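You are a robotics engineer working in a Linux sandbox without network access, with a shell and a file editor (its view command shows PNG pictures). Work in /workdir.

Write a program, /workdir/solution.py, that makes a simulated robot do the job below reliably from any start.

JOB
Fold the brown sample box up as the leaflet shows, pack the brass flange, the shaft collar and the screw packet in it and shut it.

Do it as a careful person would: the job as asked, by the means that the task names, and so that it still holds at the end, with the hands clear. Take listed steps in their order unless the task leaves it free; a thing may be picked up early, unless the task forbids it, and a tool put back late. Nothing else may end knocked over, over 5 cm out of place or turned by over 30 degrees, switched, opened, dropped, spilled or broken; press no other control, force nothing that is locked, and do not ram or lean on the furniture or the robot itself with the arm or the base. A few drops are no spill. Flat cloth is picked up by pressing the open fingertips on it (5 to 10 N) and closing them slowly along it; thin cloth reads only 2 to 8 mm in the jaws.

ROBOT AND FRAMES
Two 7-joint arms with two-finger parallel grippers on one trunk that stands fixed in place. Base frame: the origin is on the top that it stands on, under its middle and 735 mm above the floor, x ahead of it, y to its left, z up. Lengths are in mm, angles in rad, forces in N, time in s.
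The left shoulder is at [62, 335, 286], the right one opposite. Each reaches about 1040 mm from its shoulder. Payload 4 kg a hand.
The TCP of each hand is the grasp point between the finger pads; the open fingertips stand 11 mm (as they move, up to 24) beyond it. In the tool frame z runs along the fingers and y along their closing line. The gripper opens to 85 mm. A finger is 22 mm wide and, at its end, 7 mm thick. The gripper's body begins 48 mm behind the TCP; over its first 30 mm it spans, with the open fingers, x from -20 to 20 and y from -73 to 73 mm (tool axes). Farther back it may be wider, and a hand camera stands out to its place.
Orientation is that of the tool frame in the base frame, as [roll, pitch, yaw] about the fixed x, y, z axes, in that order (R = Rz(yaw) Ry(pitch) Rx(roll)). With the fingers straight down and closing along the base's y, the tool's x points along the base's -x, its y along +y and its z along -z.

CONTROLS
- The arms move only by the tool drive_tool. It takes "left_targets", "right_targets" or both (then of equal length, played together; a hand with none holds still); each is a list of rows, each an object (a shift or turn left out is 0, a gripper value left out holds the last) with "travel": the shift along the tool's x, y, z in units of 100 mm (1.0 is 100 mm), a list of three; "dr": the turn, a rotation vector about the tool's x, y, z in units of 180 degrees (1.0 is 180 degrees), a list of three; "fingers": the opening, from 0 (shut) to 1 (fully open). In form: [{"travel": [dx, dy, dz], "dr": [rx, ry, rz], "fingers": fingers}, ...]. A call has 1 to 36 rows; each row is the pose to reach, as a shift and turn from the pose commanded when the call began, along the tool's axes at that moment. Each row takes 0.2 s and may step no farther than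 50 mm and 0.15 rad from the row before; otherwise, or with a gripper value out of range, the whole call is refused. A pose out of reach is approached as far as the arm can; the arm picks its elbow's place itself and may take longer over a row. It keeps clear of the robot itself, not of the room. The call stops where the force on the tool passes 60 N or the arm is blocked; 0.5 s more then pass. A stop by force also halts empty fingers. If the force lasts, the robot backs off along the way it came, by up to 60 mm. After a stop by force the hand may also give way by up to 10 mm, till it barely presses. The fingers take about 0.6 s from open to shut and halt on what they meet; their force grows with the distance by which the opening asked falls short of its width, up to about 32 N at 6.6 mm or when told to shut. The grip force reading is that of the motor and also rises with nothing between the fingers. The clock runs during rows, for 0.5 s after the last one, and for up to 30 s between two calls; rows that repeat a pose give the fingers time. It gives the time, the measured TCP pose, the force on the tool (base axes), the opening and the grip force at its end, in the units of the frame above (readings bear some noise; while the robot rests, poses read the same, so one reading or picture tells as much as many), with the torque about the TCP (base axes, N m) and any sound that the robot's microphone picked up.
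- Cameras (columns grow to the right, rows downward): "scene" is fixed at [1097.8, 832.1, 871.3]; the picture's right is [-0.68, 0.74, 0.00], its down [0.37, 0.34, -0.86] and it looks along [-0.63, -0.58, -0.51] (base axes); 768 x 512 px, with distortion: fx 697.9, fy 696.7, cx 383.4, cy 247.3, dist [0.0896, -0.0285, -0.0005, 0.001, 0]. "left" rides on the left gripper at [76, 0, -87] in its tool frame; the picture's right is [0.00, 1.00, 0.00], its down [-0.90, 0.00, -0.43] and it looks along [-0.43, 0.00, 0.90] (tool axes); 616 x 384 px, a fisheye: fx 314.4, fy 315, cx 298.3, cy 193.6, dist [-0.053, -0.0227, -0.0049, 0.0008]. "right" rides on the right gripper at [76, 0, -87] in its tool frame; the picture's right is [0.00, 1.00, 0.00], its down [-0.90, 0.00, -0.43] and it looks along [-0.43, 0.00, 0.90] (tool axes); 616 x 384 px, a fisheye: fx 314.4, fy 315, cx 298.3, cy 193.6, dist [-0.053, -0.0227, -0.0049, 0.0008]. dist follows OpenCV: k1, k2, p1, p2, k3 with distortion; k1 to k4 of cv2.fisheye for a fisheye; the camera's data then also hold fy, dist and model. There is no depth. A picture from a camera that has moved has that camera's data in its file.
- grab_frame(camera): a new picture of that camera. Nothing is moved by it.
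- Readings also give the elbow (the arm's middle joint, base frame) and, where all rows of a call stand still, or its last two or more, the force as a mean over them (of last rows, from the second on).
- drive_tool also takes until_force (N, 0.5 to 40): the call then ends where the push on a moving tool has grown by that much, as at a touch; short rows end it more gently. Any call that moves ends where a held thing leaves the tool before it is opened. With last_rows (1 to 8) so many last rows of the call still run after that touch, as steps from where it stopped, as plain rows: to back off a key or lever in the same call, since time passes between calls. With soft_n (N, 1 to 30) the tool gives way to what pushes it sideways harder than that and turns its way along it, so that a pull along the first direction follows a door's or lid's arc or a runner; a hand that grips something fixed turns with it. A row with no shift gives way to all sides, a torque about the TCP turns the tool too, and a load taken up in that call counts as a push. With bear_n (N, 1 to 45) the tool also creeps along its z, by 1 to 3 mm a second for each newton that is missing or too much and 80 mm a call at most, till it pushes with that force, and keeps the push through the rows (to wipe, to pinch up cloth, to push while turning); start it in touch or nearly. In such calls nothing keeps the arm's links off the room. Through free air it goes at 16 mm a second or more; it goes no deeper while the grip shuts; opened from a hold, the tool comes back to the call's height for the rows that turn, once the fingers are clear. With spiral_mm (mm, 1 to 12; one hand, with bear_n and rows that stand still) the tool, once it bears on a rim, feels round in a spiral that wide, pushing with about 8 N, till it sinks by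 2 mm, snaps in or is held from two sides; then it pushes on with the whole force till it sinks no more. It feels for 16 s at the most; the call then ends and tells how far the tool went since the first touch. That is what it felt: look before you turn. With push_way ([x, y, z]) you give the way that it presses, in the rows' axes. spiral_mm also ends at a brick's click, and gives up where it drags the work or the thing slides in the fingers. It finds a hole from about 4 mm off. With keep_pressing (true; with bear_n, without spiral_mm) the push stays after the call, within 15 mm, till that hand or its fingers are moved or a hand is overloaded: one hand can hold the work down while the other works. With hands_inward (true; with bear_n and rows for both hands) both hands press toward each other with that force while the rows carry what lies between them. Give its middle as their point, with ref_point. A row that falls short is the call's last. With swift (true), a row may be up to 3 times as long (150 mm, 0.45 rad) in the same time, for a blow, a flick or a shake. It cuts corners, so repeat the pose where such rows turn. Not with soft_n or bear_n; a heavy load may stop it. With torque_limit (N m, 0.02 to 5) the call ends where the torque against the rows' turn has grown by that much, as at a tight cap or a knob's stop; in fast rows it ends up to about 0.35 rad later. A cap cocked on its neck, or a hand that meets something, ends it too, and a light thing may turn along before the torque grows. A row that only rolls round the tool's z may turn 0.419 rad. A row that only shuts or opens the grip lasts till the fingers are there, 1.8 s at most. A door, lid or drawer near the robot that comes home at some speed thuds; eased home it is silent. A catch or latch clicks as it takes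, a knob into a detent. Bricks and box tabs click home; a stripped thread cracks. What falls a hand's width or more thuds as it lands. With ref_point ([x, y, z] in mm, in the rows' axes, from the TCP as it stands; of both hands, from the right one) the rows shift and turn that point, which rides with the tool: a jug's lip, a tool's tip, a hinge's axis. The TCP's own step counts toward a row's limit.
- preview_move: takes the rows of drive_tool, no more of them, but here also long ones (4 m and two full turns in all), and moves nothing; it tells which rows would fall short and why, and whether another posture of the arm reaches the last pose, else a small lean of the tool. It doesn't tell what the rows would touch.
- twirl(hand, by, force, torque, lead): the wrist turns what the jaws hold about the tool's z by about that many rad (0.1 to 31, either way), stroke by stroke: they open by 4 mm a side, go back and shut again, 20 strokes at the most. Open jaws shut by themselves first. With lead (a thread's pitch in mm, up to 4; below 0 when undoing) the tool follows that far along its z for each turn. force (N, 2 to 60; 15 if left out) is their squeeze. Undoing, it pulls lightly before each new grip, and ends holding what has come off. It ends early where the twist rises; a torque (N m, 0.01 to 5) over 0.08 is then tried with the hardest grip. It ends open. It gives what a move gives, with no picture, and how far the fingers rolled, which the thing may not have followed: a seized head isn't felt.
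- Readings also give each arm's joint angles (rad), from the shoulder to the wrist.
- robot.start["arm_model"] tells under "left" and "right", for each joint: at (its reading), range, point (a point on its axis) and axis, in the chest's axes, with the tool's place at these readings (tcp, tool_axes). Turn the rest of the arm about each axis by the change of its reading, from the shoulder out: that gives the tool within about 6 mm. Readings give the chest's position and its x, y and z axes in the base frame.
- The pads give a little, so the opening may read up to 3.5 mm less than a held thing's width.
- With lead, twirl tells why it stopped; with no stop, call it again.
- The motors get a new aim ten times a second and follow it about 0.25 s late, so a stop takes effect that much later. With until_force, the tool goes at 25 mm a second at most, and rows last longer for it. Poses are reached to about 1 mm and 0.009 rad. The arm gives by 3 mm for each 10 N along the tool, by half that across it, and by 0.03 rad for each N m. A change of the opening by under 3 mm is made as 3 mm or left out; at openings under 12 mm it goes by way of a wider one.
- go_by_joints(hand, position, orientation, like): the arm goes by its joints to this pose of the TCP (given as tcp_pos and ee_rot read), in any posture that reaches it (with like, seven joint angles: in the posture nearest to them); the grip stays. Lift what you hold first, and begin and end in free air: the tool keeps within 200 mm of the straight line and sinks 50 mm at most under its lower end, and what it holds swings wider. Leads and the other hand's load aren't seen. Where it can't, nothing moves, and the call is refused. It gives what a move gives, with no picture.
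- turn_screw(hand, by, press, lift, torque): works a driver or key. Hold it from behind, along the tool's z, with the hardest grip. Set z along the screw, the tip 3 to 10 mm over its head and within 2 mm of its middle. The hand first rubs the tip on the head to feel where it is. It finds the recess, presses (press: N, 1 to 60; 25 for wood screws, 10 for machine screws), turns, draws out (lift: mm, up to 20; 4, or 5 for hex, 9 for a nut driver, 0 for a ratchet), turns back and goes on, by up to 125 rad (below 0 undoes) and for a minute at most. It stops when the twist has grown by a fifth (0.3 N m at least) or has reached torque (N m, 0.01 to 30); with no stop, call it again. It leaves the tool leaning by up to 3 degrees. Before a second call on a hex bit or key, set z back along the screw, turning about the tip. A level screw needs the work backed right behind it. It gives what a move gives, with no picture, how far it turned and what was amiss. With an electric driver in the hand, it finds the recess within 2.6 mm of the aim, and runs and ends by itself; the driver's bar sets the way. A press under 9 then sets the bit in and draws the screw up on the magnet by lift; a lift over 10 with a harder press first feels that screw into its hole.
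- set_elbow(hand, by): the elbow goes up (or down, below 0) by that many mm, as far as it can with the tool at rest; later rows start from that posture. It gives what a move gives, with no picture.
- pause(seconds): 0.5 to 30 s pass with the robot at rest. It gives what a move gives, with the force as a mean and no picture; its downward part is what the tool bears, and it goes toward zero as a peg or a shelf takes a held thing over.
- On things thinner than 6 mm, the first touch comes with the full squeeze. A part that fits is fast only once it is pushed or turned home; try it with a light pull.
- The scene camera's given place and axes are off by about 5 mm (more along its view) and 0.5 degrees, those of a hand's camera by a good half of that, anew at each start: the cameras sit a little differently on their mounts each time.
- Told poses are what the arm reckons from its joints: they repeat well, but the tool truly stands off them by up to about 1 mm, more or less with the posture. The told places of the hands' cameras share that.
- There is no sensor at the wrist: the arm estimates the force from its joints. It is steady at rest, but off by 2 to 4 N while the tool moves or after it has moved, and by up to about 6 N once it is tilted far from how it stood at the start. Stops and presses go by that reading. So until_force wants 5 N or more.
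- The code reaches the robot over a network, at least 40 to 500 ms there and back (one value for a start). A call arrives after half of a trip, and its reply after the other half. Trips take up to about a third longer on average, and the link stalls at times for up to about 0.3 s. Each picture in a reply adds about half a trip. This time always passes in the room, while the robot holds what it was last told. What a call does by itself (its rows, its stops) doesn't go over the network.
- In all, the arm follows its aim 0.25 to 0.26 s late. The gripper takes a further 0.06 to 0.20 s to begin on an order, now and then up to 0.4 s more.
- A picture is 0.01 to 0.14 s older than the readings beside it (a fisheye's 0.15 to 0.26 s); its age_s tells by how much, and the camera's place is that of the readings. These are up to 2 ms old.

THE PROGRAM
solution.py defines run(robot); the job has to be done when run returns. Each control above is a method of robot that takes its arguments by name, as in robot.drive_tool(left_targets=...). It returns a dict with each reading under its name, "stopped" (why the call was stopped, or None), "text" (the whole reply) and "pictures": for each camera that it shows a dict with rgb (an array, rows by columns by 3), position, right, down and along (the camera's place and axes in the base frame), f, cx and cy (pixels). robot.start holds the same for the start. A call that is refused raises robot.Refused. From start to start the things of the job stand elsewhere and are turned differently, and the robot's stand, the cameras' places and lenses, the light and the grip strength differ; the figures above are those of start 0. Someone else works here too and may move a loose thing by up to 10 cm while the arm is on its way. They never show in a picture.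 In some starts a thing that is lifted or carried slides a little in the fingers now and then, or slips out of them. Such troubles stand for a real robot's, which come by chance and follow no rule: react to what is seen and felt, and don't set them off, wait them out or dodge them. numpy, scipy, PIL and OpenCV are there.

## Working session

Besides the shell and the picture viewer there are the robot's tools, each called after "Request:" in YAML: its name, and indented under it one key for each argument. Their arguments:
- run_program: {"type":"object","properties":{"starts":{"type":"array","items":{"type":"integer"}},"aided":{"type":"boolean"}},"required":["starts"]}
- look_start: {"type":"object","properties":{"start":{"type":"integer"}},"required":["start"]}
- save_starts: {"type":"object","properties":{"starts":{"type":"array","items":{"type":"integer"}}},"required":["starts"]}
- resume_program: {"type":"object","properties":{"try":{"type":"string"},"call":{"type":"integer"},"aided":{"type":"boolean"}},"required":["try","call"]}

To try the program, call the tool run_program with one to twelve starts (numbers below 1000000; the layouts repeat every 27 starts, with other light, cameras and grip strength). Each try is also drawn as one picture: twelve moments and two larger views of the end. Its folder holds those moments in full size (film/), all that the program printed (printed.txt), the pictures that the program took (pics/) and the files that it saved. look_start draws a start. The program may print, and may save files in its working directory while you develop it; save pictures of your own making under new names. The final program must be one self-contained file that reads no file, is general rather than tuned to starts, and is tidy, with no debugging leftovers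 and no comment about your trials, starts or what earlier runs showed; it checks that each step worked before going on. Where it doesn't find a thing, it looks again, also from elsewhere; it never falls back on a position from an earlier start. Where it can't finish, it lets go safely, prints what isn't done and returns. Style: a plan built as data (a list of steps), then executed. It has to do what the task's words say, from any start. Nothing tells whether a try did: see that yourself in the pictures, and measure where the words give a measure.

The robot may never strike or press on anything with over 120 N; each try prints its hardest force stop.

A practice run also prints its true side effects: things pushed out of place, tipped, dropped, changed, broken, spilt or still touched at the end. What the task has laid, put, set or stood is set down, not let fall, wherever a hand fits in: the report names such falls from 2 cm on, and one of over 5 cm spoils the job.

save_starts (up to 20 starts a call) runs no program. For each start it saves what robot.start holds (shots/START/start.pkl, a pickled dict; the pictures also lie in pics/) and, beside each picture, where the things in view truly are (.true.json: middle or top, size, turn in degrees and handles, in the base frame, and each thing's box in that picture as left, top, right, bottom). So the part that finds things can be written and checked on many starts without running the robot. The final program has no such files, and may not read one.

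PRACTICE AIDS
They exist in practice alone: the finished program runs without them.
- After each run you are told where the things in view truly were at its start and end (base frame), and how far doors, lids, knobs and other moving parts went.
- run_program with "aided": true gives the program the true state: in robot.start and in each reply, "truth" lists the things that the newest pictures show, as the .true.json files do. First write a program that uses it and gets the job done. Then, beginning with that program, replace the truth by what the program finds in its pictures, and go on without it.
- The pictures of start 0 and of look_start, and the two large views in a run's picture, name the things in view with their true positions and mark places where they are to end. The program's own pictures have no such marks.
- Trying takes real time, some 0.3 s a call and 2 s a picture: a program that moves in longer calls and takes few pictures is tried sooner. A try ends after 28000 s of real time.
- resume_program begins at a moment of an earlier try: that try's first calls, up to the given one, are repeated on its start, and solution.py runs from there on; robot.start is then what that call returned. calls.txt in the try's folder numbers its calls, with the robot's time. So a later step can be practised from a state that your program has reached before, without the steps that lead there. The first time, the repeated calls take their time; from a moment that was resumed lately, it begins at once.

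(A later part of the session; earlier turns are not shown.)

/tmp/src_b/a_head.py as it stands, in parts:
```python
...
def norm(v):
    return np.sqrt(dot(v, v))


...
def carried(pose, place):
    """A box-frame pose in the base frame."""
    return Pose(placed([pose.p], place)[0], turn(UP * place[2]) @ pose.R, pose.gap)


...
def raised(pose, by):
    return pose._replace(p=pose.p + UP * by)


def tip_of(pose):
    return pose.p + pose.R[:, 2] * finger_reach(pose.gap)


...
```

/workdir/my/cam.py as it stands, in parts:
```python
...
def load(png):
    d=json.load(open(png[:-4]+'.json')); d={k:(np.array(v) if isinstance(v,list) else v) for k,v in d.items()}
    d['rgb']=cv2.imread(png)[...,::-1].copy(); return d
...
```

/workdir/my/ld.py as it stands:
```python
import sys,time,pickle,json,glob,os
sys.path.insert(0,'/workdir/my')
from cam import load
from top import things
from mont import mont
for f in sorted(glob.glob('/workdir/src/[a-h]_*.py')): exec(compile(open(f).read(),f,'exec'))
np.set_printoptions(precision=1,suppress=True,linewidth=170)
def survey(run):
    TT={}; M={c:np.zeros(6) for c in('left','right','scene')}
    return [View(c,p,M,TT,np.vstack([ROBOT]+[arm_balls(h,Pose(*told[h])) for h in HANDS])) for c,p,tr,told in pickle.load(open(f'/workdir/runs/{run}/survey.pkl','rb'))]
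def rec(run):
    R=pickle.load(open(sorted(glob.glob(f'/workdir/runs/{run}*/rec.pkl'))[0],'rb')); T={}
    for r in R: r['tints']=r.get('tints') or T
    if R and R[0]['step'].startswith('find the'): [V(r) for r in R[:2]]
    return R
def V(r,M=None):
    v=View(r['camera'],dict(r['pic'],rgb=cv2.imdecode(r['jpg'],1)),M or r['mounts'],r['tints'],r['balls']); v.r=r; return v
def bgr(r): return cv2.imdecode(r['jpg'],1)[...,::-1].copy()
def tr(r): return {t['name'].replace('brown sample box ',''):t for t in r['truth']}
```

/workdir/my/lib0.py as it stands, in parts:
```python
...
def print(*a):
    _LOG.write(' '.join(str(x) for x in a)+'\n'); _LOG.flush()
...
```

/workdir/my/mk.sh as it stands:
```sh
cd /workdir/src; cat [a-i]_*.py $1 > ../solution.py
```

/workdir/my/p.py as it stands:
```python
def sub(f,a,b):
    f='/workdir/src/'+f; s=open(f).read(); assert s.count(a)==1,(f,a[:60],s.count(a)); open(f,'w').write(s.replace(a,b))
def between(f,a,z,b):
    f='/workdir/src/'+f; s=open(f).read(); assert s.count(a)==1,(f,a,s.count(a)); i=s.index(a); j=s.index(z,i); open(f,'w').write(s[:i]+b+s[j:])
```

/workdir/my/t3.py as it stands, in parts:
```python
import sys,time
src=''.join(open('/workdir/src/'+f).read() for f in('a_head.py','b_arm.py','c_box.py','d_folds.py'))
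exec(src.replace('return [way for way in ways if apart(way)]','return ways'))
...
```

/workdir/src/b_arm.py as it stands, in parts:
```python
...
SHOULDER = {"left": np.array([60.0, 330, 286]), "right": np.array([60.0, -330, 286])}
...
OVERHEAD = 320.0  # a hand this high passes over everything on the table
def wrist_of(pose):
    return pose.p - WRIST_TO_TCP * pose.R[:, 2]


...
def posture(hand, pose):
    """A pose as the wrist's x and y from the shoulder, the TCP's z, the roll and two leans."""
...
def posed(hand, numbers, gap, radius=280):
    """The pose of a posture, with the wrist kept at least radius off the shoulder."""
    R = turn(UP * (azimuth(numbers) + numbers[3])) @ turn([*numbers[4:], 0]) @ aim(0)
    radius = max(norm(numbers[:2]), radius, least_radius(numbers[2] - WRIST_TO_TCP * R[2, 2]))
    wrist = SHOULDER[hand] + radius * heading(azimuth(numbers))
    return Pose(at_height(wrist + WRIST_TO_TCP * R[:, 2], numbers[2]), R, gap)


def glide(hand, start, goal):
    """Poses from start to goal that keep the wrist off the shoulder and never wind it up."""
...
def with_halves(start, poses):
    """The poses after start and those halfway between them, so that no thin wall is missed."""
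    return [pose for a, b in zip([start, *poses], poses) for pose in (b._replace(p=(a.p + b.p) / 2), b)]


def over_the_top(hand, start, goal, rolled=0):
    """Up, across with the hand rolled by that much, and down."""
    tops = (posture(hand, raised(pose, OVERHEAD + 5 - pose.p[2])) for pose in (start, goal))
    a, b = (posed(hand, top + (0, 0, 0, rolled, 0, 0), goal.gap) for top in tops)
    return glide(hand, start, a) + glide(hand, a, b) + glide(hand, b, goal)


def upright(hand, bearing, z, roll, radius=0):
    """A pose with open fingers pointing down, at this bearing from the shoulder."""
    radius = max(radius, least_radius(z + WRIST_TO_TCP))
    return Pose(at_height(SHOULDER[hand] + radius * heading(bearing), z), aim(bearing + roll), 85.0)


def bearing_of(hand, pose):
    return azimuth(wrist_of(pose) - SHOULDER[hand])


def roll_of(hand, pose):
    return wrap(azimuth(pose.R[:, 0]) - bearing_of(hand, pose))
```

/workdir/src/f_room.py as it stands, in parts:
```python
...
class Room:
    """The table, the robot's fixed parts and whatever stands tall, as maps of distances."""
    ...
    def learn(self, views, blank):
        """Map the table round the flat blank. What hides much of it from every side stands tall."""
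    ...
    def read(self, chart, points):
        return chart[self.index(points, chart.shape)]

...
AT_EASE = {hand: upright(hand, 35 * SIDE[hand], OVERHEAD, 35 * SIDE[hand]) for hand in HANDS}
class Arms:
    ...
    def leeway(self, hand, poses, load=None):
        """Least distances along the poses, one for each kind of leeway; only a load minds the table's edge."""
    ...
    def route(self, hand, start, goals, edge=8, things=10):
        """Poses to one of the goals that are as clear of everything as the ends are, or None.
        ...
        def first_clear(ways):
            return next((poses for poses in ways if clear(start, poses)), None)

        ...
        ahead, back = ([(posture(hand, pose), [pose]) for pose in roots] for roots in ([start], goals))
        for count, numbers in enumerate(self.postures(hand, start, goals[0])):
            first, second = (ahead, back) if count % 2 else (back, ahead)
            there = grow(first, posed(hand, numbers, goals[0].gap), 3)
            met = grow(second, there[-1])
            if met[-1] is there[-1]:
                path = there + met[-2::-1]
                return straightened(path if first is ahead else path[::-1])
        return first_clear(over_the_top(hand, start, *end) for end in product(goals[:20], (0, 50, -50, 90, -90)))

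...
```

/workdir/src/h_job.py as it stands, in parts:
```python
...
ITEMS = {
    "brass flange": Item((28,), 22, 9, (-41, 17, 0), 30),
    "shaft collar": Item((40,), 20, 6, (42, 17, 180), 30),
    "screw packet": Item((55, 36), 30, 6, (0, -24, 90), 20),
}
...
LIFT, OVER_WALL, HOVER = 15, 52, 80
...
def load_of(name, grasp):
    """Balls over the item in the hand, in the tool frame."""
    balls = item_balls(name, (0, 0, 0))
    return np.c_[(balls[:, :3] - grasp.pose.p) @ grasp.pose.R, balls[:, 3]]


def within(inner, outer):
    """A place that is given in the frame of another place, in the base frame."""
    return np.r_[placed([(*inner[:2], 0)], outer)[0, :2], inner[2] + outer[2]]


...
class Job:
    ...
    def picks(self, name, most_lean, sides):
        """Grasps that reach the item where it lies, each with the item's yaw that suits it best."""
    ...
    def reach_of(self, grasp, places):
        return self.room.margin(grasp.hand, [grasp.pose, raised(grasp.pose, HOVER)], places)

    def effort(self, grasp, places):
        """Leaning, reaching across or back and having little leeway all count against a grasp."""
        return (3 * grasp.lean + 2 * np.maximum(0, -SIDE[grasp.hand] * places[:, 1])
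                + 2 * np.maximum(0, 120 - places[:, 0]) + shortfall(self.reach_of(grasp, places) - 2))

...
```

View /workdir/runs/091_start120/film.png

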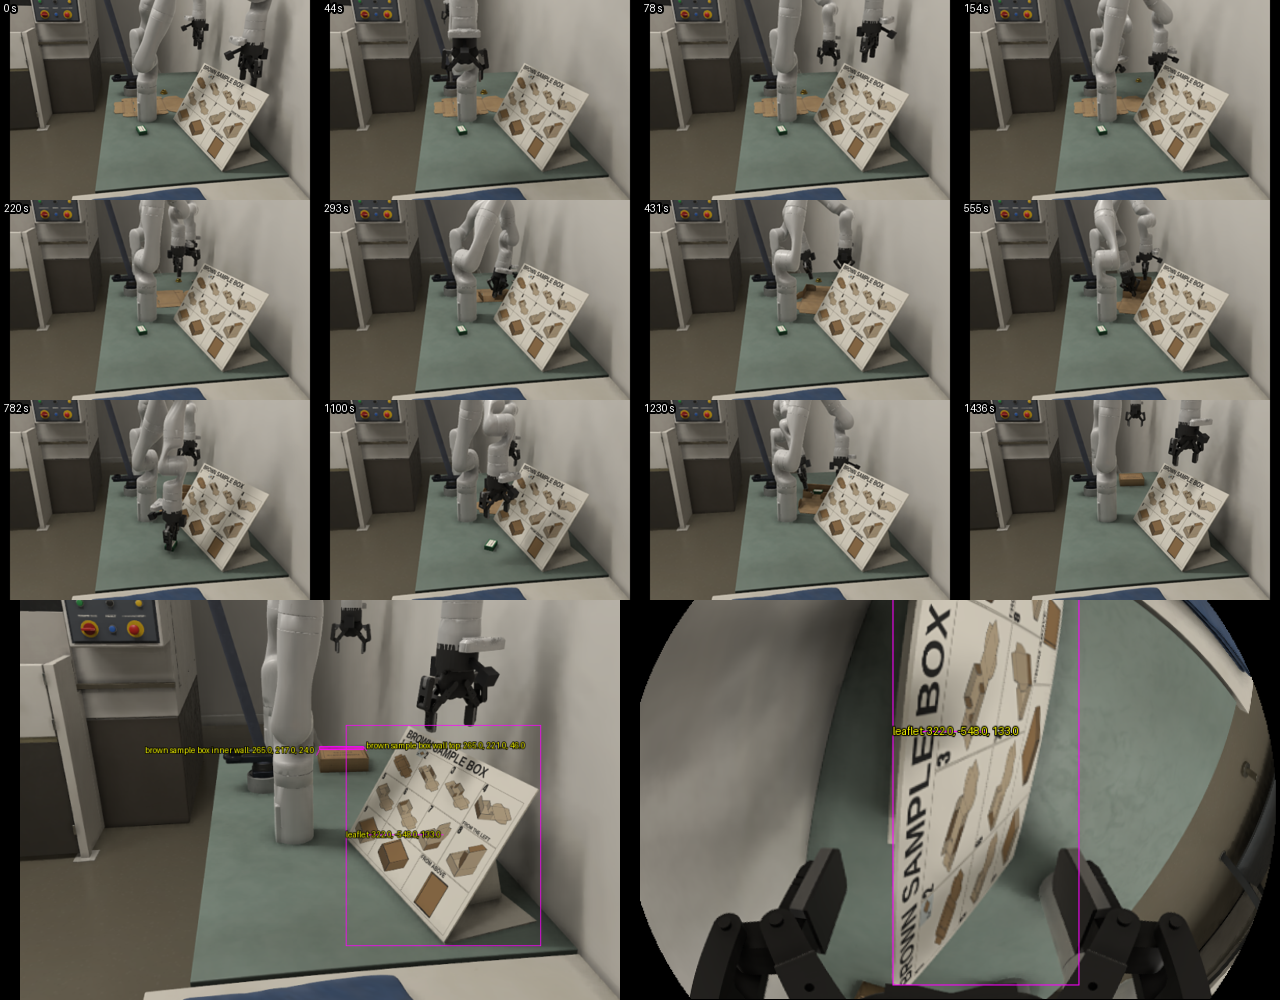

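```bash
cd /workdir; cat my/mock.py; cat my/p.py; ls my | tr '\n' ' '
```

```text
import sys; ARGS=sys.argv[1:]; sys.argv=sys.argv[:1]
exec(open('/workdir/my/t5.py').read())
def real_room(n):
    for d in sorted(glob.glob('/workdir/runs/0[789]*_start*/rec.pkl'))[::-1]:
        run=d.split('/')[-2]
        if int(run.split('start')[1])%27!=n or not open(d.replace('rec.pkl','log.txt')).read().startswith('unfold'): continue
        R=rec(run)
        if len(R)<7 or R[6]['place'] is None: continue
        room=Room(); room.learn([V(r) for r in R[:6]],R[6]['place']); return room
    print('(fake)',end=''); return fake_room(n)
class Mock:
    class Refused(Exception): pass
    def __init__(s,n):
        s.start=pickle.load(open(f'/workdir/shots/{n}/start.pkl','rb')); s.r=dict(s.start); s.calls=s.rows=s.pics=0; s.width=None; s.high=0
    def out(s): s.calls+=1; return dict(s.r,text='heard: click',stopped=None)
    def drive_tool(s,**k):
        for h in HANDS:
            if h+'_targets' in k:
                R=Rotation.from_euler('xyz',s.r[h+'_ee_rot']).as_matrix(); p=np.array(s.r[h+'_tcp_pos']); t=k[h+'_targets'][-1]; s.rows+=len(k[h+'_targets'])
                p=p+R@np.array(t['travel'])*100; R=R@turn(np.array(t['dr'])*180)
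                s.r[h+'_tcp_pos']=p; s.r[h+'_ee_rot']=Rotation.from_matrix(R).as_euler('xyz'); s.r[h+'_opening']=max(t['fingers']*85,s.width or 0)
                w=wrist_of(Pose(p,R,0)); s.r[h+'_elbow']=w-FOREARM*forearm_of(h,w)[0]; s.r[h+'_joint angles']=[0,.3,0,1,0,1,0]; s.high=max(s.high,s.job.arms.told[h].p[2]*0+tip_of(Pose(p,R,s.width or 0))[2] if len(s.job.arms.load[h]) else 0)
        return s.out()
    def pause(s,**k): return s.out()
    set_elbow=pause
class MJ(Job):
    def view(s,c): s.arms.robot.pics+=1
    def survey(s):
        s.overview(0); T=things(s.n); b=T['brown sample box']; s.place=np.array([*b['centre'][:2],b['yaw']]); r=real_room(s.n); s.room.__dict__.update(r.__dict__)
        for n in ITEMS: s.items[n]=np.array([*T[n]['centre'][:2],T[n]['yaw']-90 if 'packet' in n else 0])
        s.note_things()
    def box_is_gone(s,*h):
        if len(h)>1: print('@',*[tip_of(s.arms.told[k]._replace(gap=40)).astype(int) for k in HANDS if len(s.arms.load[k])],end='',sep='')
    def calibrate(s): s.look_round(1); s.look_round(0)
    def lay_out(s):
        f=f'/tmp/plan{s.n}.pkl'
        if os.path.exists(f): s.planner=pickle.load(open(f,'rb')); s.planner.room=s.room
        else:
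            Job.lay_out(s); s.planner.room=None; pickle.dump(s.planner,open(f,'wb')); s.planner.room=s.room
    def locate(s,v): s.angles={**s.angles,**s.bending[1]}; s.bending={},{}; s.note_things(); return 0
    def find(s,n,v=()):
        if s.tg is not None and s.tg[1]: s.items[n]=s.tg[0]
        if s.tg is not None: s.tg[1]=True
        s.note_things(); return s.items[n]
    def transfer(s,n,g,a,b,fl=0):
        print(f' <{n[6:9]} {g.hand[0]} lean{np.degrees(np.arccos(-g.pose.R[2,2])):.0f} {b[:2].astype(int) if not fl else "box"}>',end=''); s.arms.robot.width=g.width; s.tg=[b,False]
        try: Job.transfer(s,n,g,a,b,fl)
        finally: s.arms.robot.width=None; s.tg=None
    def slide(s,sl): print(' slide',sl.places[-1].astype(int),end=''); Job.slide(s,sl)
    def drag(s,w): print(' drag',w.astype(int),end=''); return Job.drag(s,w)
    def shove(s,w): print(' shove',int(w),end=''); return Job.shove(s,w)
_route=Arms.route
def route(s,h,a,g,*x,**k):
    t=time.time(); r=_route(s,h,a,g,*x,**k); g=g[0]
    if r and time.time()-t>1.5: print(' (%.0fs)'%(time.time()-t),end='')
    def d(p): return f'{tip_of(p).astype(int)} b{bearing_of(h,p):.0f} r{norm((wrist_of(p)-SHOULDER[h])[:2]):.0f} roll{roll_of(h,p):.0f} lean{np.degrees(np.arccos(-p.R[2,2])):.0f}'
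    if r is None and os.environ.get('V'): print('\n   FAIL',h,'load',len(s.load[h]),d(a),s.leeway(h,[a]).astype(int),'->',d(g),s.leeway(h,[g]).astype(int),'direct',s.leeway(h,glide(h,a,g)).astype(int),'top',s.leeway(h,over_the_top(h,a,g)).astype(int),[int(s.leeway(h,[p])[1]) for p in over_the_top(h,a,g)],'other',tip_of(s.told[OTHER[h]]).astype(int),'%.1fs'%(time.time()-t))
    if r and len(s.load[h]): s.robot.high=max(s.robot.high,max(tip_of(p._replace(gap=40))[2] for p in r))
    return r
Arms.route=route
search_box=lambda v,a,around,*r: np.array(around)
for n in map(int,ARGS):
    t=time.time(); m=Mock(n); j=MJ(m); j.n=n; m.job=j; j.tg=None; print(n,end=':')
    for name,f,*a in PLAN:
        try: getattr(j,f.__name__)(*a)
        except Trouble as e: print(' !!',name,e,end=''); break
    print(' | high %.0f'%m.high,m.calls,m.rows,m.pics,'%.0fs'%(time.time()-t),flush=True)
def sub(f,a,b):
    f='/workdir/src/'+f; s=open(f).read(); assert s.count(a)==1,(f,a[:60],s.count(a)); open(f,'w').write(s.replace(a,b))
def between(f,a,z,b):
    f='/workdir/src/'+f; s=open(f).read(); assert s.count(a)==1,(f,a,s.count(a)); i=s.index(a); j=s.index(z,i); open(f,'w').write(s[:i]+b+s[j:])
a.png b.png cam.py clear.py e1.py e10.py e11.py e12.py e13.py e14.py e15.py e16.py e17.py e18.py e19.py e2.py e20.py e21.py e22.py e23.py e3.py e4.py e5.py e6.py e7.py e8.py e9.py kin.py l.sh last.sh ld.py leaf1.png lg.sh lib0.py m1.png m2.png m3.png mk.sh mock.py mont.py off.py ops.py ov.py p.py patch.py pl.py sum.sh t1.py t10.py t11.py t12.py t13.py t14.py t15.py t16.py t17.py t18.py t2.py t20.py t21.py t22.py t23.py t24.py t25.py t26.py t27.py t28.py t29.py t3.py t30.py t31.py t32.py t33.py t34.py t35.py t36.py t37.py t38.py t39.py t4.py t40.py t41.py t42.py t5.py t6.py t7.py t8.py t9.py top.py true_all.txt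 vw.py 
```

```bash
cd /workdir; cat my/t5.py; cat > my/t43.py <<'E'
exec(open('/workdir/my/t5.py').read())
run='091_start120'
R=rec(run); room=Room(); room.learn([V(r) for r in R[:6]],R[6]['place'])
class Rb:
    start=pickle.load(open('/workdir/shots/12/start.pkl','rb'))
j=Job(Rb); j.room.__dict__.update(room.__dict__); A=j.arms
r=R[86]; j.place,j.angles,j.items=r['place'],r['angles'],dict(r['items'])
name='screw packet'; item=ITEMS[name]; target=within(item.slot,j.place)
A.told=dict(AT_EASE)
def d(h,p): return f'{tip_of(p).astype(int)} b{bearing_of(h,p):.0f} r{norm((wrist_of(p)-SHOULDER[h])[:2]):.0f} roll{roll_of(h,p):.0f} lean{np.degrees(np.arccos(-p.R[2,2])):.0f}'
for yaw in (150,60):
    j.items[name]=np.array([130,-600,yaw])
    for g,src in j.picks(name,20,1):
        if j.reach_of(g,target[None])<=3: continue
        h=g.hand; A.load[h]=load_of(name,g)
        a=carried(raised(g.pose,OVER_WALL),src)._replace(gap=0.); b=carried(raised(g.pose,OVER_WALL),target)._replace(gap=0.)
        t=time.time(); ro=A.route(h,a,[b],-200,0)
        print(yaw,h,g.lean,src[2],d(h,a),A.leeway(h,[a]).astype(int),'->',d(h,b),A.leeway(h,[b]).astype(int),'effort',j.effort(g,np.array([src,target])).sum().round(),'route',ro and int(max(tip_of(p)[2] for p in ro)),'%.1f'%(time.time()-t))
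        for rolled in (0,50,-50,90,-90):
            w=over_the_top(h,a,b,rolled); print('    ',rolled,A.leeway(h,with_halves(a,w)).astype(int),[int(A.leeway(h,[p])[1]) for p in w])
        A.load[h]=np.zeros((0,4))
img=np.dstack([(room.tall<0)*255,(room.table>0)*100,(room.field[...,4]<0)*255]).astype('u1')
cv2.imwrite('/workdir/my/a.png',cv2.resize(img[::-1,::-1],None,fx=3,fy=3,interpolation=0))
E
python my/t43.py
```

```text
exec(open('/workdir/my/ld.py').read())
def fake_room(s,edge=None):
    T=things(s); r=Room(); X,Y=r.cells[...,0],r.cells[...,1]; B=T['brown sample box']['yaw']<0
    table=(X<(500 if B else edge or 310))&(X>(-120 if B else -260))&(Y>-600)&(Y<(400 if B else 560))
    tall=np.zeros_like(table)
    if B:
        L=T.get('leaflet',{'centre':[400,-350],'yaw':-90}); q=(r.cells-[*L['centre'][:2],0])@turn(UP*L['yaw']); tall=(abs(q[...,0])<210)&(abs(q[...,1])<97)
    else: tall=(X<-70)&(Y>160)&(Y<580)
    r.table=-distance_to(table); r.tall=distance_to(tall)
    r.field=np.minimum(r.field,np.maximum(r.tall[...,None].astype('f4'),r.heights-TALLEST)); r.tall=np.minimum(r.tall,FARTHEST-X)
    return r
def show(P,place):
    for k,f in enumerate(P.folds):
        for sl in P.slides(k,place):
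            place=sl.places[-1]; print(' [',sl.hand,len(sl.places),place.astype(int),end=']')
        m=P.fold_margins(k,place[None]); print('',''.join(w[0] for w in f.name.split()),'%.0f'%m.max(),end=';')
    print()
if __name__=='__main__':
  for s in map(int,sys.argv[1:]):
    t=time.time(); r=fake_room(s); b=things(s)["brown sample box"]; place=np.array([*b["centre"][:2],b["yaw"]]); P=Planner(r,FOLDS,place)
    print(s,place,'%.0f s'%(time.time()-t)); show(P,place)
150 right 0 330 [ 130 -600   53] b-75 r279 roll-135 lean0 [ 20  51 245 272 581] -> [267 -35  53] b55 r360 roll17 lean0 [ 77 126 220   6 307] effort 0.0 route None 12.9
     0 [ 14  -6  75   6 289] [50, 51, 48, 51, 48, 51, 71, 56, 36, 26, 25, 25, 25, 25, 25, 25, 25, 25, 25, 25, 25, 25, 25, 25, 25, 25, 19, 14, 9, -1, -1, -6, -6, -1, 4, 14, 24, 39, 59, 79, 99, 114, 129, 129, 134, 141, 148, 130, 122, 126, 126]
     50 [ 14 -16  75   6 264] [47, 43, 45, 42, 57, 73, 71, 54, 36, 26, 25, 25, 25, 25, 25, 25, 25, 25, 25, 25, 25, 25, 19, 9, -1, -6, -11, -16, -16, -16, -11, -6, 4, 14, 29, 44, 59, 74, 91, 101, 116, 131, 129, 129, 134, 141, 146, 126, 137, 126, 130, 126]
     -50 [-20   9  75   6 298] [49, 45, 43, 42, 42, 42, 40, 40, 43, 43, 47, 50, 45, 44, 42, 37, 36, 36, 41, 39, 37, 35, 29, 19, 24, 29, 34, 44, 49, 54, 59, 62, 62, 61, 55, 50, 46, 51, 56, 66, 70, 70, 41, 26, 25, 25, 25, 25, 25, 25, 25, 25, 19, 14, 9, 9, 14, 24, 34, 54, 74, 94, 114, 134, 134, 144, 126, 137, 126, 130, 126]
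     90 [ 14  -6  75   6 263] [46, 46, 42, 42, 42, 37, 37, 47, 59, 56, 56, 71, 55, 36, 26, 25, 25, 25, 25, 25, 25, 25, 25, 25, 25, 19, 9, 4, -6, -6, -6, -6, -1, 4, 9, 14, 24, 34, 41, 46, 56, 66, 81, 96, 111, 122, 131, 129, 129, 134, 137, 141, 144, 148, 123, 130, 137, 122, 130, 126, 134, 126]
     -90 [ 14 -16  75   6 303] [49, 45, 43, 43, 42, 42, 42, 40, 45, 43, 48, 51, 45, 45, 39, 39, 37, 36, 36, 41, 41, 37, 32, 39, 44, 49, 57, 62, 62, 71, 73, 73, 63, 63, 61, 71, 71, 41, 26, 25, 25, 25, 25, 25, 25, 14, 4, -6, -16, -16, -16, -11, 4, 19, 39, 59, 84, 109, 129, 129, 129, 129, 129, 123, 130, 137, 122, 130, 126, 134, 126]
60 right 0 60 [ 130 -600   53] b-75 r279 roll-45 lean0 [ 44  50 245 272 581] -> [267 -35  53] b55 r360 roll17 lean0 [ 77 126 220   6 307] effort 0.0 route 301 14.7
     0 [ 14 -16  75   6 289] [47, 50, 47, 50, 46, 48, 71, 44, 26, 25, 25, 25, 25, 25, 25, 25, 25, 19, 4, -6, -11, -16, -16, -16, -6, 9, 24, 49, 74, 99, 124, 131, 134, 141, 148, 130, 122, 126, 126]
     50 [ 14  -6  75   6 264] [46, 42, 39, 41, 36, 41, 70, 46, 26, 25, 25, 25, 25, 25, 25, 24, 14, 4, -1, -6, -6, -1, 9, 14, 24, 44, 56, 71, 91, 111, 129, 131, 134, 141, 146, 126, 137, 126, 130, 126]
     -50 [ 14   4  75   6 298] [52, 43, 42, 42, 57, 73, 71, 46, 26, 25, 25, 25, 25, 25, 25, 25, 25, 25, 25, 25, 24, 14, 9, 9, 9, 14, 24, 34, 49, 69, 89, 114, 134, 134, 144, 126, 137, 126, 130, 126]
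     90 [ 14  21  75   6 263] [45, 41, 41, 41, 36, 36, 36, 36, 42, 42, 56, 71, 44, 26, 25, 25, 25, 25, 25, 25, 25, 25, 25, 24, 24, 24, 26, 26, 26, 36, 46, 61, 81, 97, 117, 129, 131, 134, 137, 141, 144, 148, 123, 130, 137, 122, 130, 126, 134, 126]
     -90 [ 14  21  75   6 303] [51, 47, 43, 42, 38, 42, 38, 42, 52, 62, 59, 56, 71, 44, 26, 25, 25, 25, 25, 25, 25, 25, 25, 25, 25, 25, 25, 26, 26, 26, 36, 44, 49, 59, 74, 89, 104, 119, 129, 129, 129, 129, 129, 123, 130, 137, 122, 130, 126, 134, 126]
```

```bash
cd /workdir; python - <<'E'
exec(open('/workdir/my/p.py').read())
between('b_arm.py','def over_the_top','def upright','''def over_the_top(hand, start, goal, roll=None):
    """Up, across (at this roll, if one is given) and down."""
    tops = np.array([posture(hand, raised(pose, OVERHEAD + 5 - pose.p[2])) for pose in (start, goal)])
    if roll is not None:
        tops[:, 3] = roll
    a, b = (posed(hand, top, goal.gap) for top in tops)
    return glide(hand, start, a) + glide(hand, a, b) + glide(hand, b, goal)


''')
sub('f_room.py','product(goals[:20], (0, 50, -50, 90, -90)))','product(goals[:20], (None, 90, -90)))')
E
sed -i 's/for rolled in (0,50,-50,90,-90)/for rolled in (None,90,-90)/' my/t43.py; cat my/ld.py; python my/t43.py
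```

```text
import sys,time,pickle,json,glob,os
sys.path.insert(0,'/workdir/my')
from cam import load
from top import things
from mont import mont
for f in sorted(glob.glob('/workdir/src/[a-h]_*.py')): exec(compile(open(f).read(),f,'exec'))
np.set_printoptions(precision=1,suppress=True,linewidth=170)
def survey(run):
    TT={}; M={c:np.zeros(6) for c in('left','right','scene')}
    return [View(c,p,M,TT,np.vstack([ROBOT]+[arm_balls(h,Pose(*told[h])) for h in HANDS])) for c,p,tr,told in pickle.load(open(f'/workdir/runs/{run}/survey.pkl','rb'))]
def rec(run):
    R=pickle.load(open(sorted(glob.glob(f'/workdir/runs/{run}*/rec.pkl'))[0],'rb')); T={}
    for r in R: r['tints']=r.get('tints') or T
    if R and R[0]['step'].startswith('find the'): [V(r) for r in R[:2]]
    return R
def V(r,M=None):
    v=View(r['camera'],dict(r['pic'],rgb=cv2.imdecode(r['jpg'],1)),M or r['mounts'],r['tints'],r['balls']); v.r=r; return v
def bgr(r): return cv2.imdecode(r['jpg'],1)[...,::-1].copy()
def tr(r): return {t['name'].replace('brown sample box ',''):t for t in r['truth']}
150 right 0 330 [ 130 -600   53] b-75 r279 roll-135 lean0 [ 20  51 245 272 581] -> [267 -35  53] b55 r360 roll17 lean0 [ 77 126 220   6 307] effort 0.0 route 301 15.9
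     None [ 14  -6  75   6 289] [50, 51, 48, 51, 48, 51, 71, 56, 36, 26, 25, 25, 25, 25, 25, 25, 25, 25, 25, 25, 25, 25, 25, 25, 25, 25, 19, 14, 9, -1, -1, -6, -6, -1, 4, 14, 24, 39, 59, 79, 99, 114, 129, 129, 134, 141, 148, 130, 122, 126, 126]
     90 [ 14  21  75   6 263] [46, 45, 43, 43, 37, 42, 42, 42, 45, 45, 49, 47, 46, 41, 41, 41, 39, 37, 37, 36, 41, 41, 45, 50, 55, 59, 66, 66, 71, 71, 44, 26, 25, 25, 25, 25, 25, 25, 25, 25, 25, 25, 21, 26, 31, 46, 61, 86, 107, 131, 131, 134, 137, 141, 146, 123, 130, 138, 126, 123, 134, 126]
     -90 [ 14  21  75   6 304] [47, 43, 46, 42, 57, 74, 71, 44, 26, 25, 25, 25, 25, 25, 25, 25, 25, 25, 25, 21, 26, 31, 44, 54, 69, 84, 109, 124, 134, 134, 134, 129, 129, 129, 123, 127, 132, 138, 122, 130, 123, 130, 122, 126]
60 right 0 60 [ 130 -600   53] b-75 r279 roll-45 lean0 [ 44  50 245 272 581] -> [267 -35  53] b55 r360 roll17 lean0 [ 77 126 220   6 307] effort 0.0 route 301 12.7
     None [ 14 -16  75   6 289] [47, 50, 47, 50, 46, 48, 71, 44, 26, 25, 25, 25, 25, 25, 25, 25, 25, 19, 4, -6, -11, -16, -16, -16, -6, 9, 24, 49, 74, 99, 124, 131, 134, 141, 148, 130, 122, 126, 126]
     90 [ 14  21  75   6 263] [45, 45, 39, 39, 39, 39, 37, 37, 42, 35, 29, 44, 53, 58, 64, 70, 71, 71, 44, 26, 25, 25, 25, 25, 25, 25, 25, 25, 25, 25, 21, 26, 31, 46, 61, 86, 107, 131, 131, 134, 137, 141, 146, 123, 130, 138, 126, 123, 134, 126]
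     -90 [ 14  21  75   6 304] [52, 43, 42, 42, 57, 73, 71, 44, 26, 25, 25, 25, 25, 25, 25, 25, 25, 25, 25, 21, 26, 31, 44, 54, 69, 84, 109, 124, 134, 134, 134, 129, 129, 129, 123, 127, 132, 138, 122, 130, 123, 130, 122, 126]
```

```bash
cd /workdir; python - <<'E'
exec(open('/workdir/my/p.py').read())
sub('f_room.py','''        return first_clear(over_the_top(hand, start, *end) for end in product(goals[:20], (None, 90, -90)))''','''        detours = [over_the_top(hand, start, goal, roll) for goal, roll in product(goals[:20], (None, 90, -90))]
        return first_clear(sorted(detours, key=len))''')
E
```

```text
(no output)
```

View /workdir/my/leaf1.png

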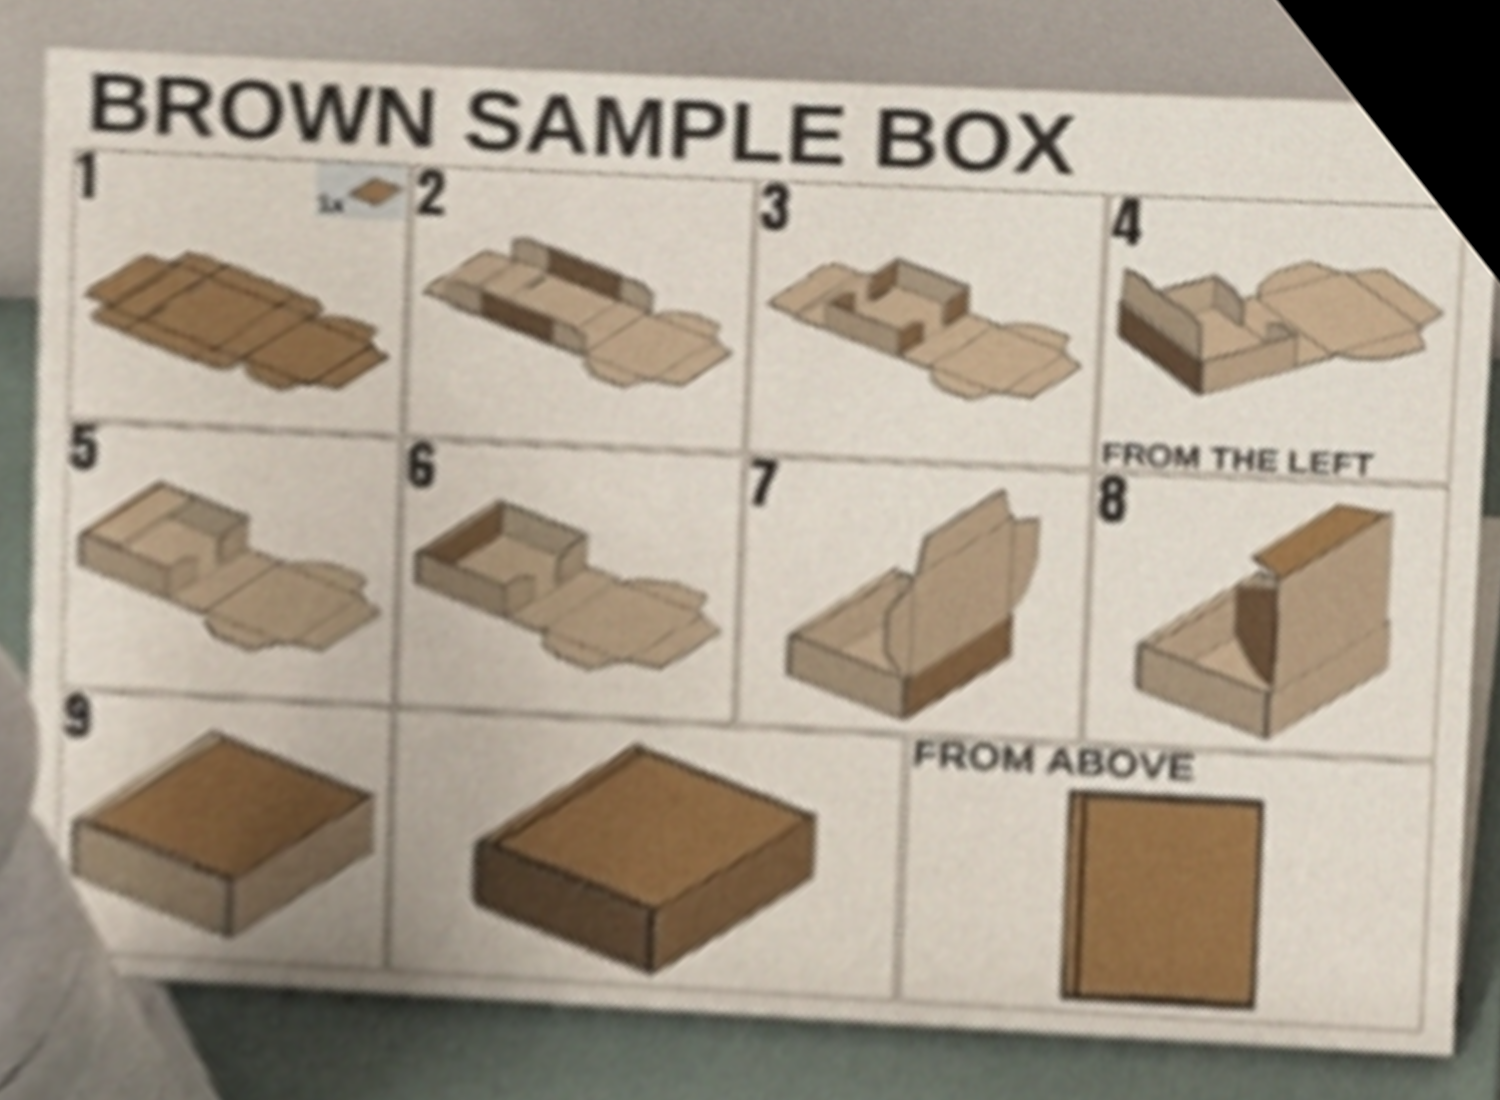

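```bash
cd /workdir; sh my/mk.sh; awk 'length>115{print FILENAME":"FNR": "length": "$0}' src/[a-i]_*.py; python -m pyflakes solution.py 2>&1 | head; python - <<'E'
import re,ast
s=open('/workdir/solution.py').read()
t=ast.parse(s)
names=set()
for n in ast.walk(t):
    if isinstance(n,(ast.FunctionDef,ast.ClassDef)): names.add(n.name)
for n in t.body:
    if isinstance(n,ast.Assign):
        for x in ast.walk(n.targets[0]):
            if isinstance(x,ast.Name): names.add(x.id)
for n in sorted(names):
    c=len(re.findall(r'\b'+n+r'\b',s))
    if c<2: print('unused',n)
print(len(s.split('\n')))
E
grep -n -i -E "start [0-9]|trial|earlier|layout|debug|family" solution.py
```

```text
src/d_folds.py:224: 117:     return [Fold(side + name, own_ways, {side + part: angle for part, angle in angles.items()}, {side + name: least})
src/d_folds.py:233: 116:     Fold("front wall", front_wall_ways(), {"front wall": 51, "wall top": 15, "inner wall": 12}, {"front wall": 35}),
src/e_see.py:14: 117: PALE_GREEN = np.float32([-0.08, -0.07, 5.1])  # about log(red / green), log(blue / green) and log(green) of the table
src/e_see.py:49: 116:         self.colour[(picture["rgb"] > (245, 245, 225)).all(-1), :2] = -PALE_GREEN[:2]  # burnt-out white has no cast
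src/e_see.py:101: 116:     return is_table(colours) | ((np.abs(warm - 0.15) < 0.06) & (np.abs(warm - blue - 0.23) < 0.075) & (bright > -1))
src/e_see.py:247: 121:                 for part in np.linspace(0, 1.1, 23) for other in ((0, 0.4, 0.7, 1, 1.3, 1.6) if len(new) > 1 else (1,))),
src/f_room.py:42: 120:         seen = np.max([cv2.morphologyEx(is_plain_table(top).astype("u1"), cv2.MORPH_OPEN, disc(25)) for top in tops], 0)
src/g_plan.py:31: 116:                for hand, side, camera in product(HANDS, ("right", "left"), (90, -90)) if angles.get(side + " side")]
src/g_plan.py:32: 119:     return pinches or [Means(None, None, [step for step in STEPS if not step[2]], 5), Means(None, None, STEPS[:1], 12)]
src/g_plan.py:61: 122:             for a, b, least in (fore, other_fore, 120), (fore, wrists, 100), (upper, wrists, 100), (upper, housings, 100):
src/h_job.py:71: 116:                    for turned, back, z in sorted(product(range(-180, 180, 20), (30, 80, 140), (165, 210, OVERHEAD)),
src/h_job.py:128: 121:                 self.arms.travel(hand, upright(hand, SIDE[hand] * bearing, OVERHEAD, SIDE[hand] * (roll - 25 * attempt)))
src/h_job.py:219: 122:         for (x, y), hand, camera in product(((119.5, -88), (121, -40), (109, 165), (109, 190)), HANDS, range(0, 360, 90)):
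src/h_job.py:223: 122:                      *(tip(side * (rest - depth + back), y, z, aim(camera)) for back, z in ((0, -0.7), (4, 0), (4, 100)))]
src/h_job.py:243: 119:         spots = placed(at_height(grid(np.arange(-50, 51, 10), np.arange(-110, 211, 20)), 0).reshape(-1, 3), self.place)
src/h_job.py:307: 119:         last = max([0] + [i for i, pose in enumerate(outside) if (arms.leeway(hand, [pose]) > (0, 5, 0, 12, 0)).all()])
src/h_job.py:452: 130:             if norm(self.arms.told[hand].p - goals[hand].p) > 8 or norm(self.arms.told[hand].R[:, 0] - goals[hand].R[:, 0]) > 0.1:
python3.13: No module named pyflakes
unused EDGE
unused REACH
unused ROOM
unused run
1877
796:    def score(trial):
797:        frames = panel_frames({**angles, **trial})
799:                - sum(abs(trial[name] - new[name]) for name in new))
```

```bash
cd /workdir; cp -r src /tmp/src_before; rm -f /tmp/plan*.pkl; (for n in 0 2 12 19; do python my/mock.py $n > /tmp/m0_$n.txt 2>&1 & done; wait); cat /tmp/m0_*.txt; nproc
```

```text
0: (3s) (2s) <col r lean20 [ 250 -480]> <fla r lean30 [ 170 -540]> drag [ 11 -28] slide [ 200 -160 -170] slide [220 -20 170] (2s) (2s) (3s) <fla r lean30 box>@[ 272 -156   30]@[262 -44  67] <col r lean10 box>@[ 197 -118   22]@[172 -28  59] <pac l lean40 [230 120]> (2s) (7s) <pac l lean0 box>@[228  85  18]@[224   3  55] slide [ 240  160 -180] | high 68 302 2258 91 156s
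12: (2s) (2s) (2s) (2s) <fla l lean0 [310 180]> <col l lean20 [410 140]> drag [163 106] (3s) (3s) drag [107  70] drag [52 34] slide [260 -60 160] <fla l lean0 box> (2s)@[300  28  25]@[292 -89  62] <col l lean0 box>@[312  39  20]@[214 -61  58] <pac r lean30 [ 130 -600]> (2s) <pac r lean0 box> (12s) (9s)@[ 129 -599   18]@[268 -37  55] slide [ 260  160 -180] (2s) | high 303 308 2365 92 192s
19: (2s) (2s) <fla r lean40 [ 310 -420]> drag [158  50] drag [95 30] drag [32 10] slide [260 -40 160] (2s) <fla r lean0 box>@[ 297 -169   25]@[292 -69  62] <col r lean20 box>@[ 219 -158   24]@[208 -39  61] <pac l lean10 box>@[255  94  19]@[269 -13  56] slide [ 240  160 -180] | high 62 288 2147 88 134s
2: (2s) (2s) (2s) <col l lean10 [330 380]> <fla l lean40 [310 480]> drag [ 20 -20] slide [260  60  20] slide [200  80  40] <fla l lean0 box> (2s) (4s)@[282 160  25]@[157  66  62] <col l lean0 box>@[273 174  20]@[221 120  58] <pac l lean0 [330   0]> <pac l lean0 box>@[299  16  18]@[215  61  55] slide [ 120  100 -120] | high 62 297 2211 91 183s
2
```

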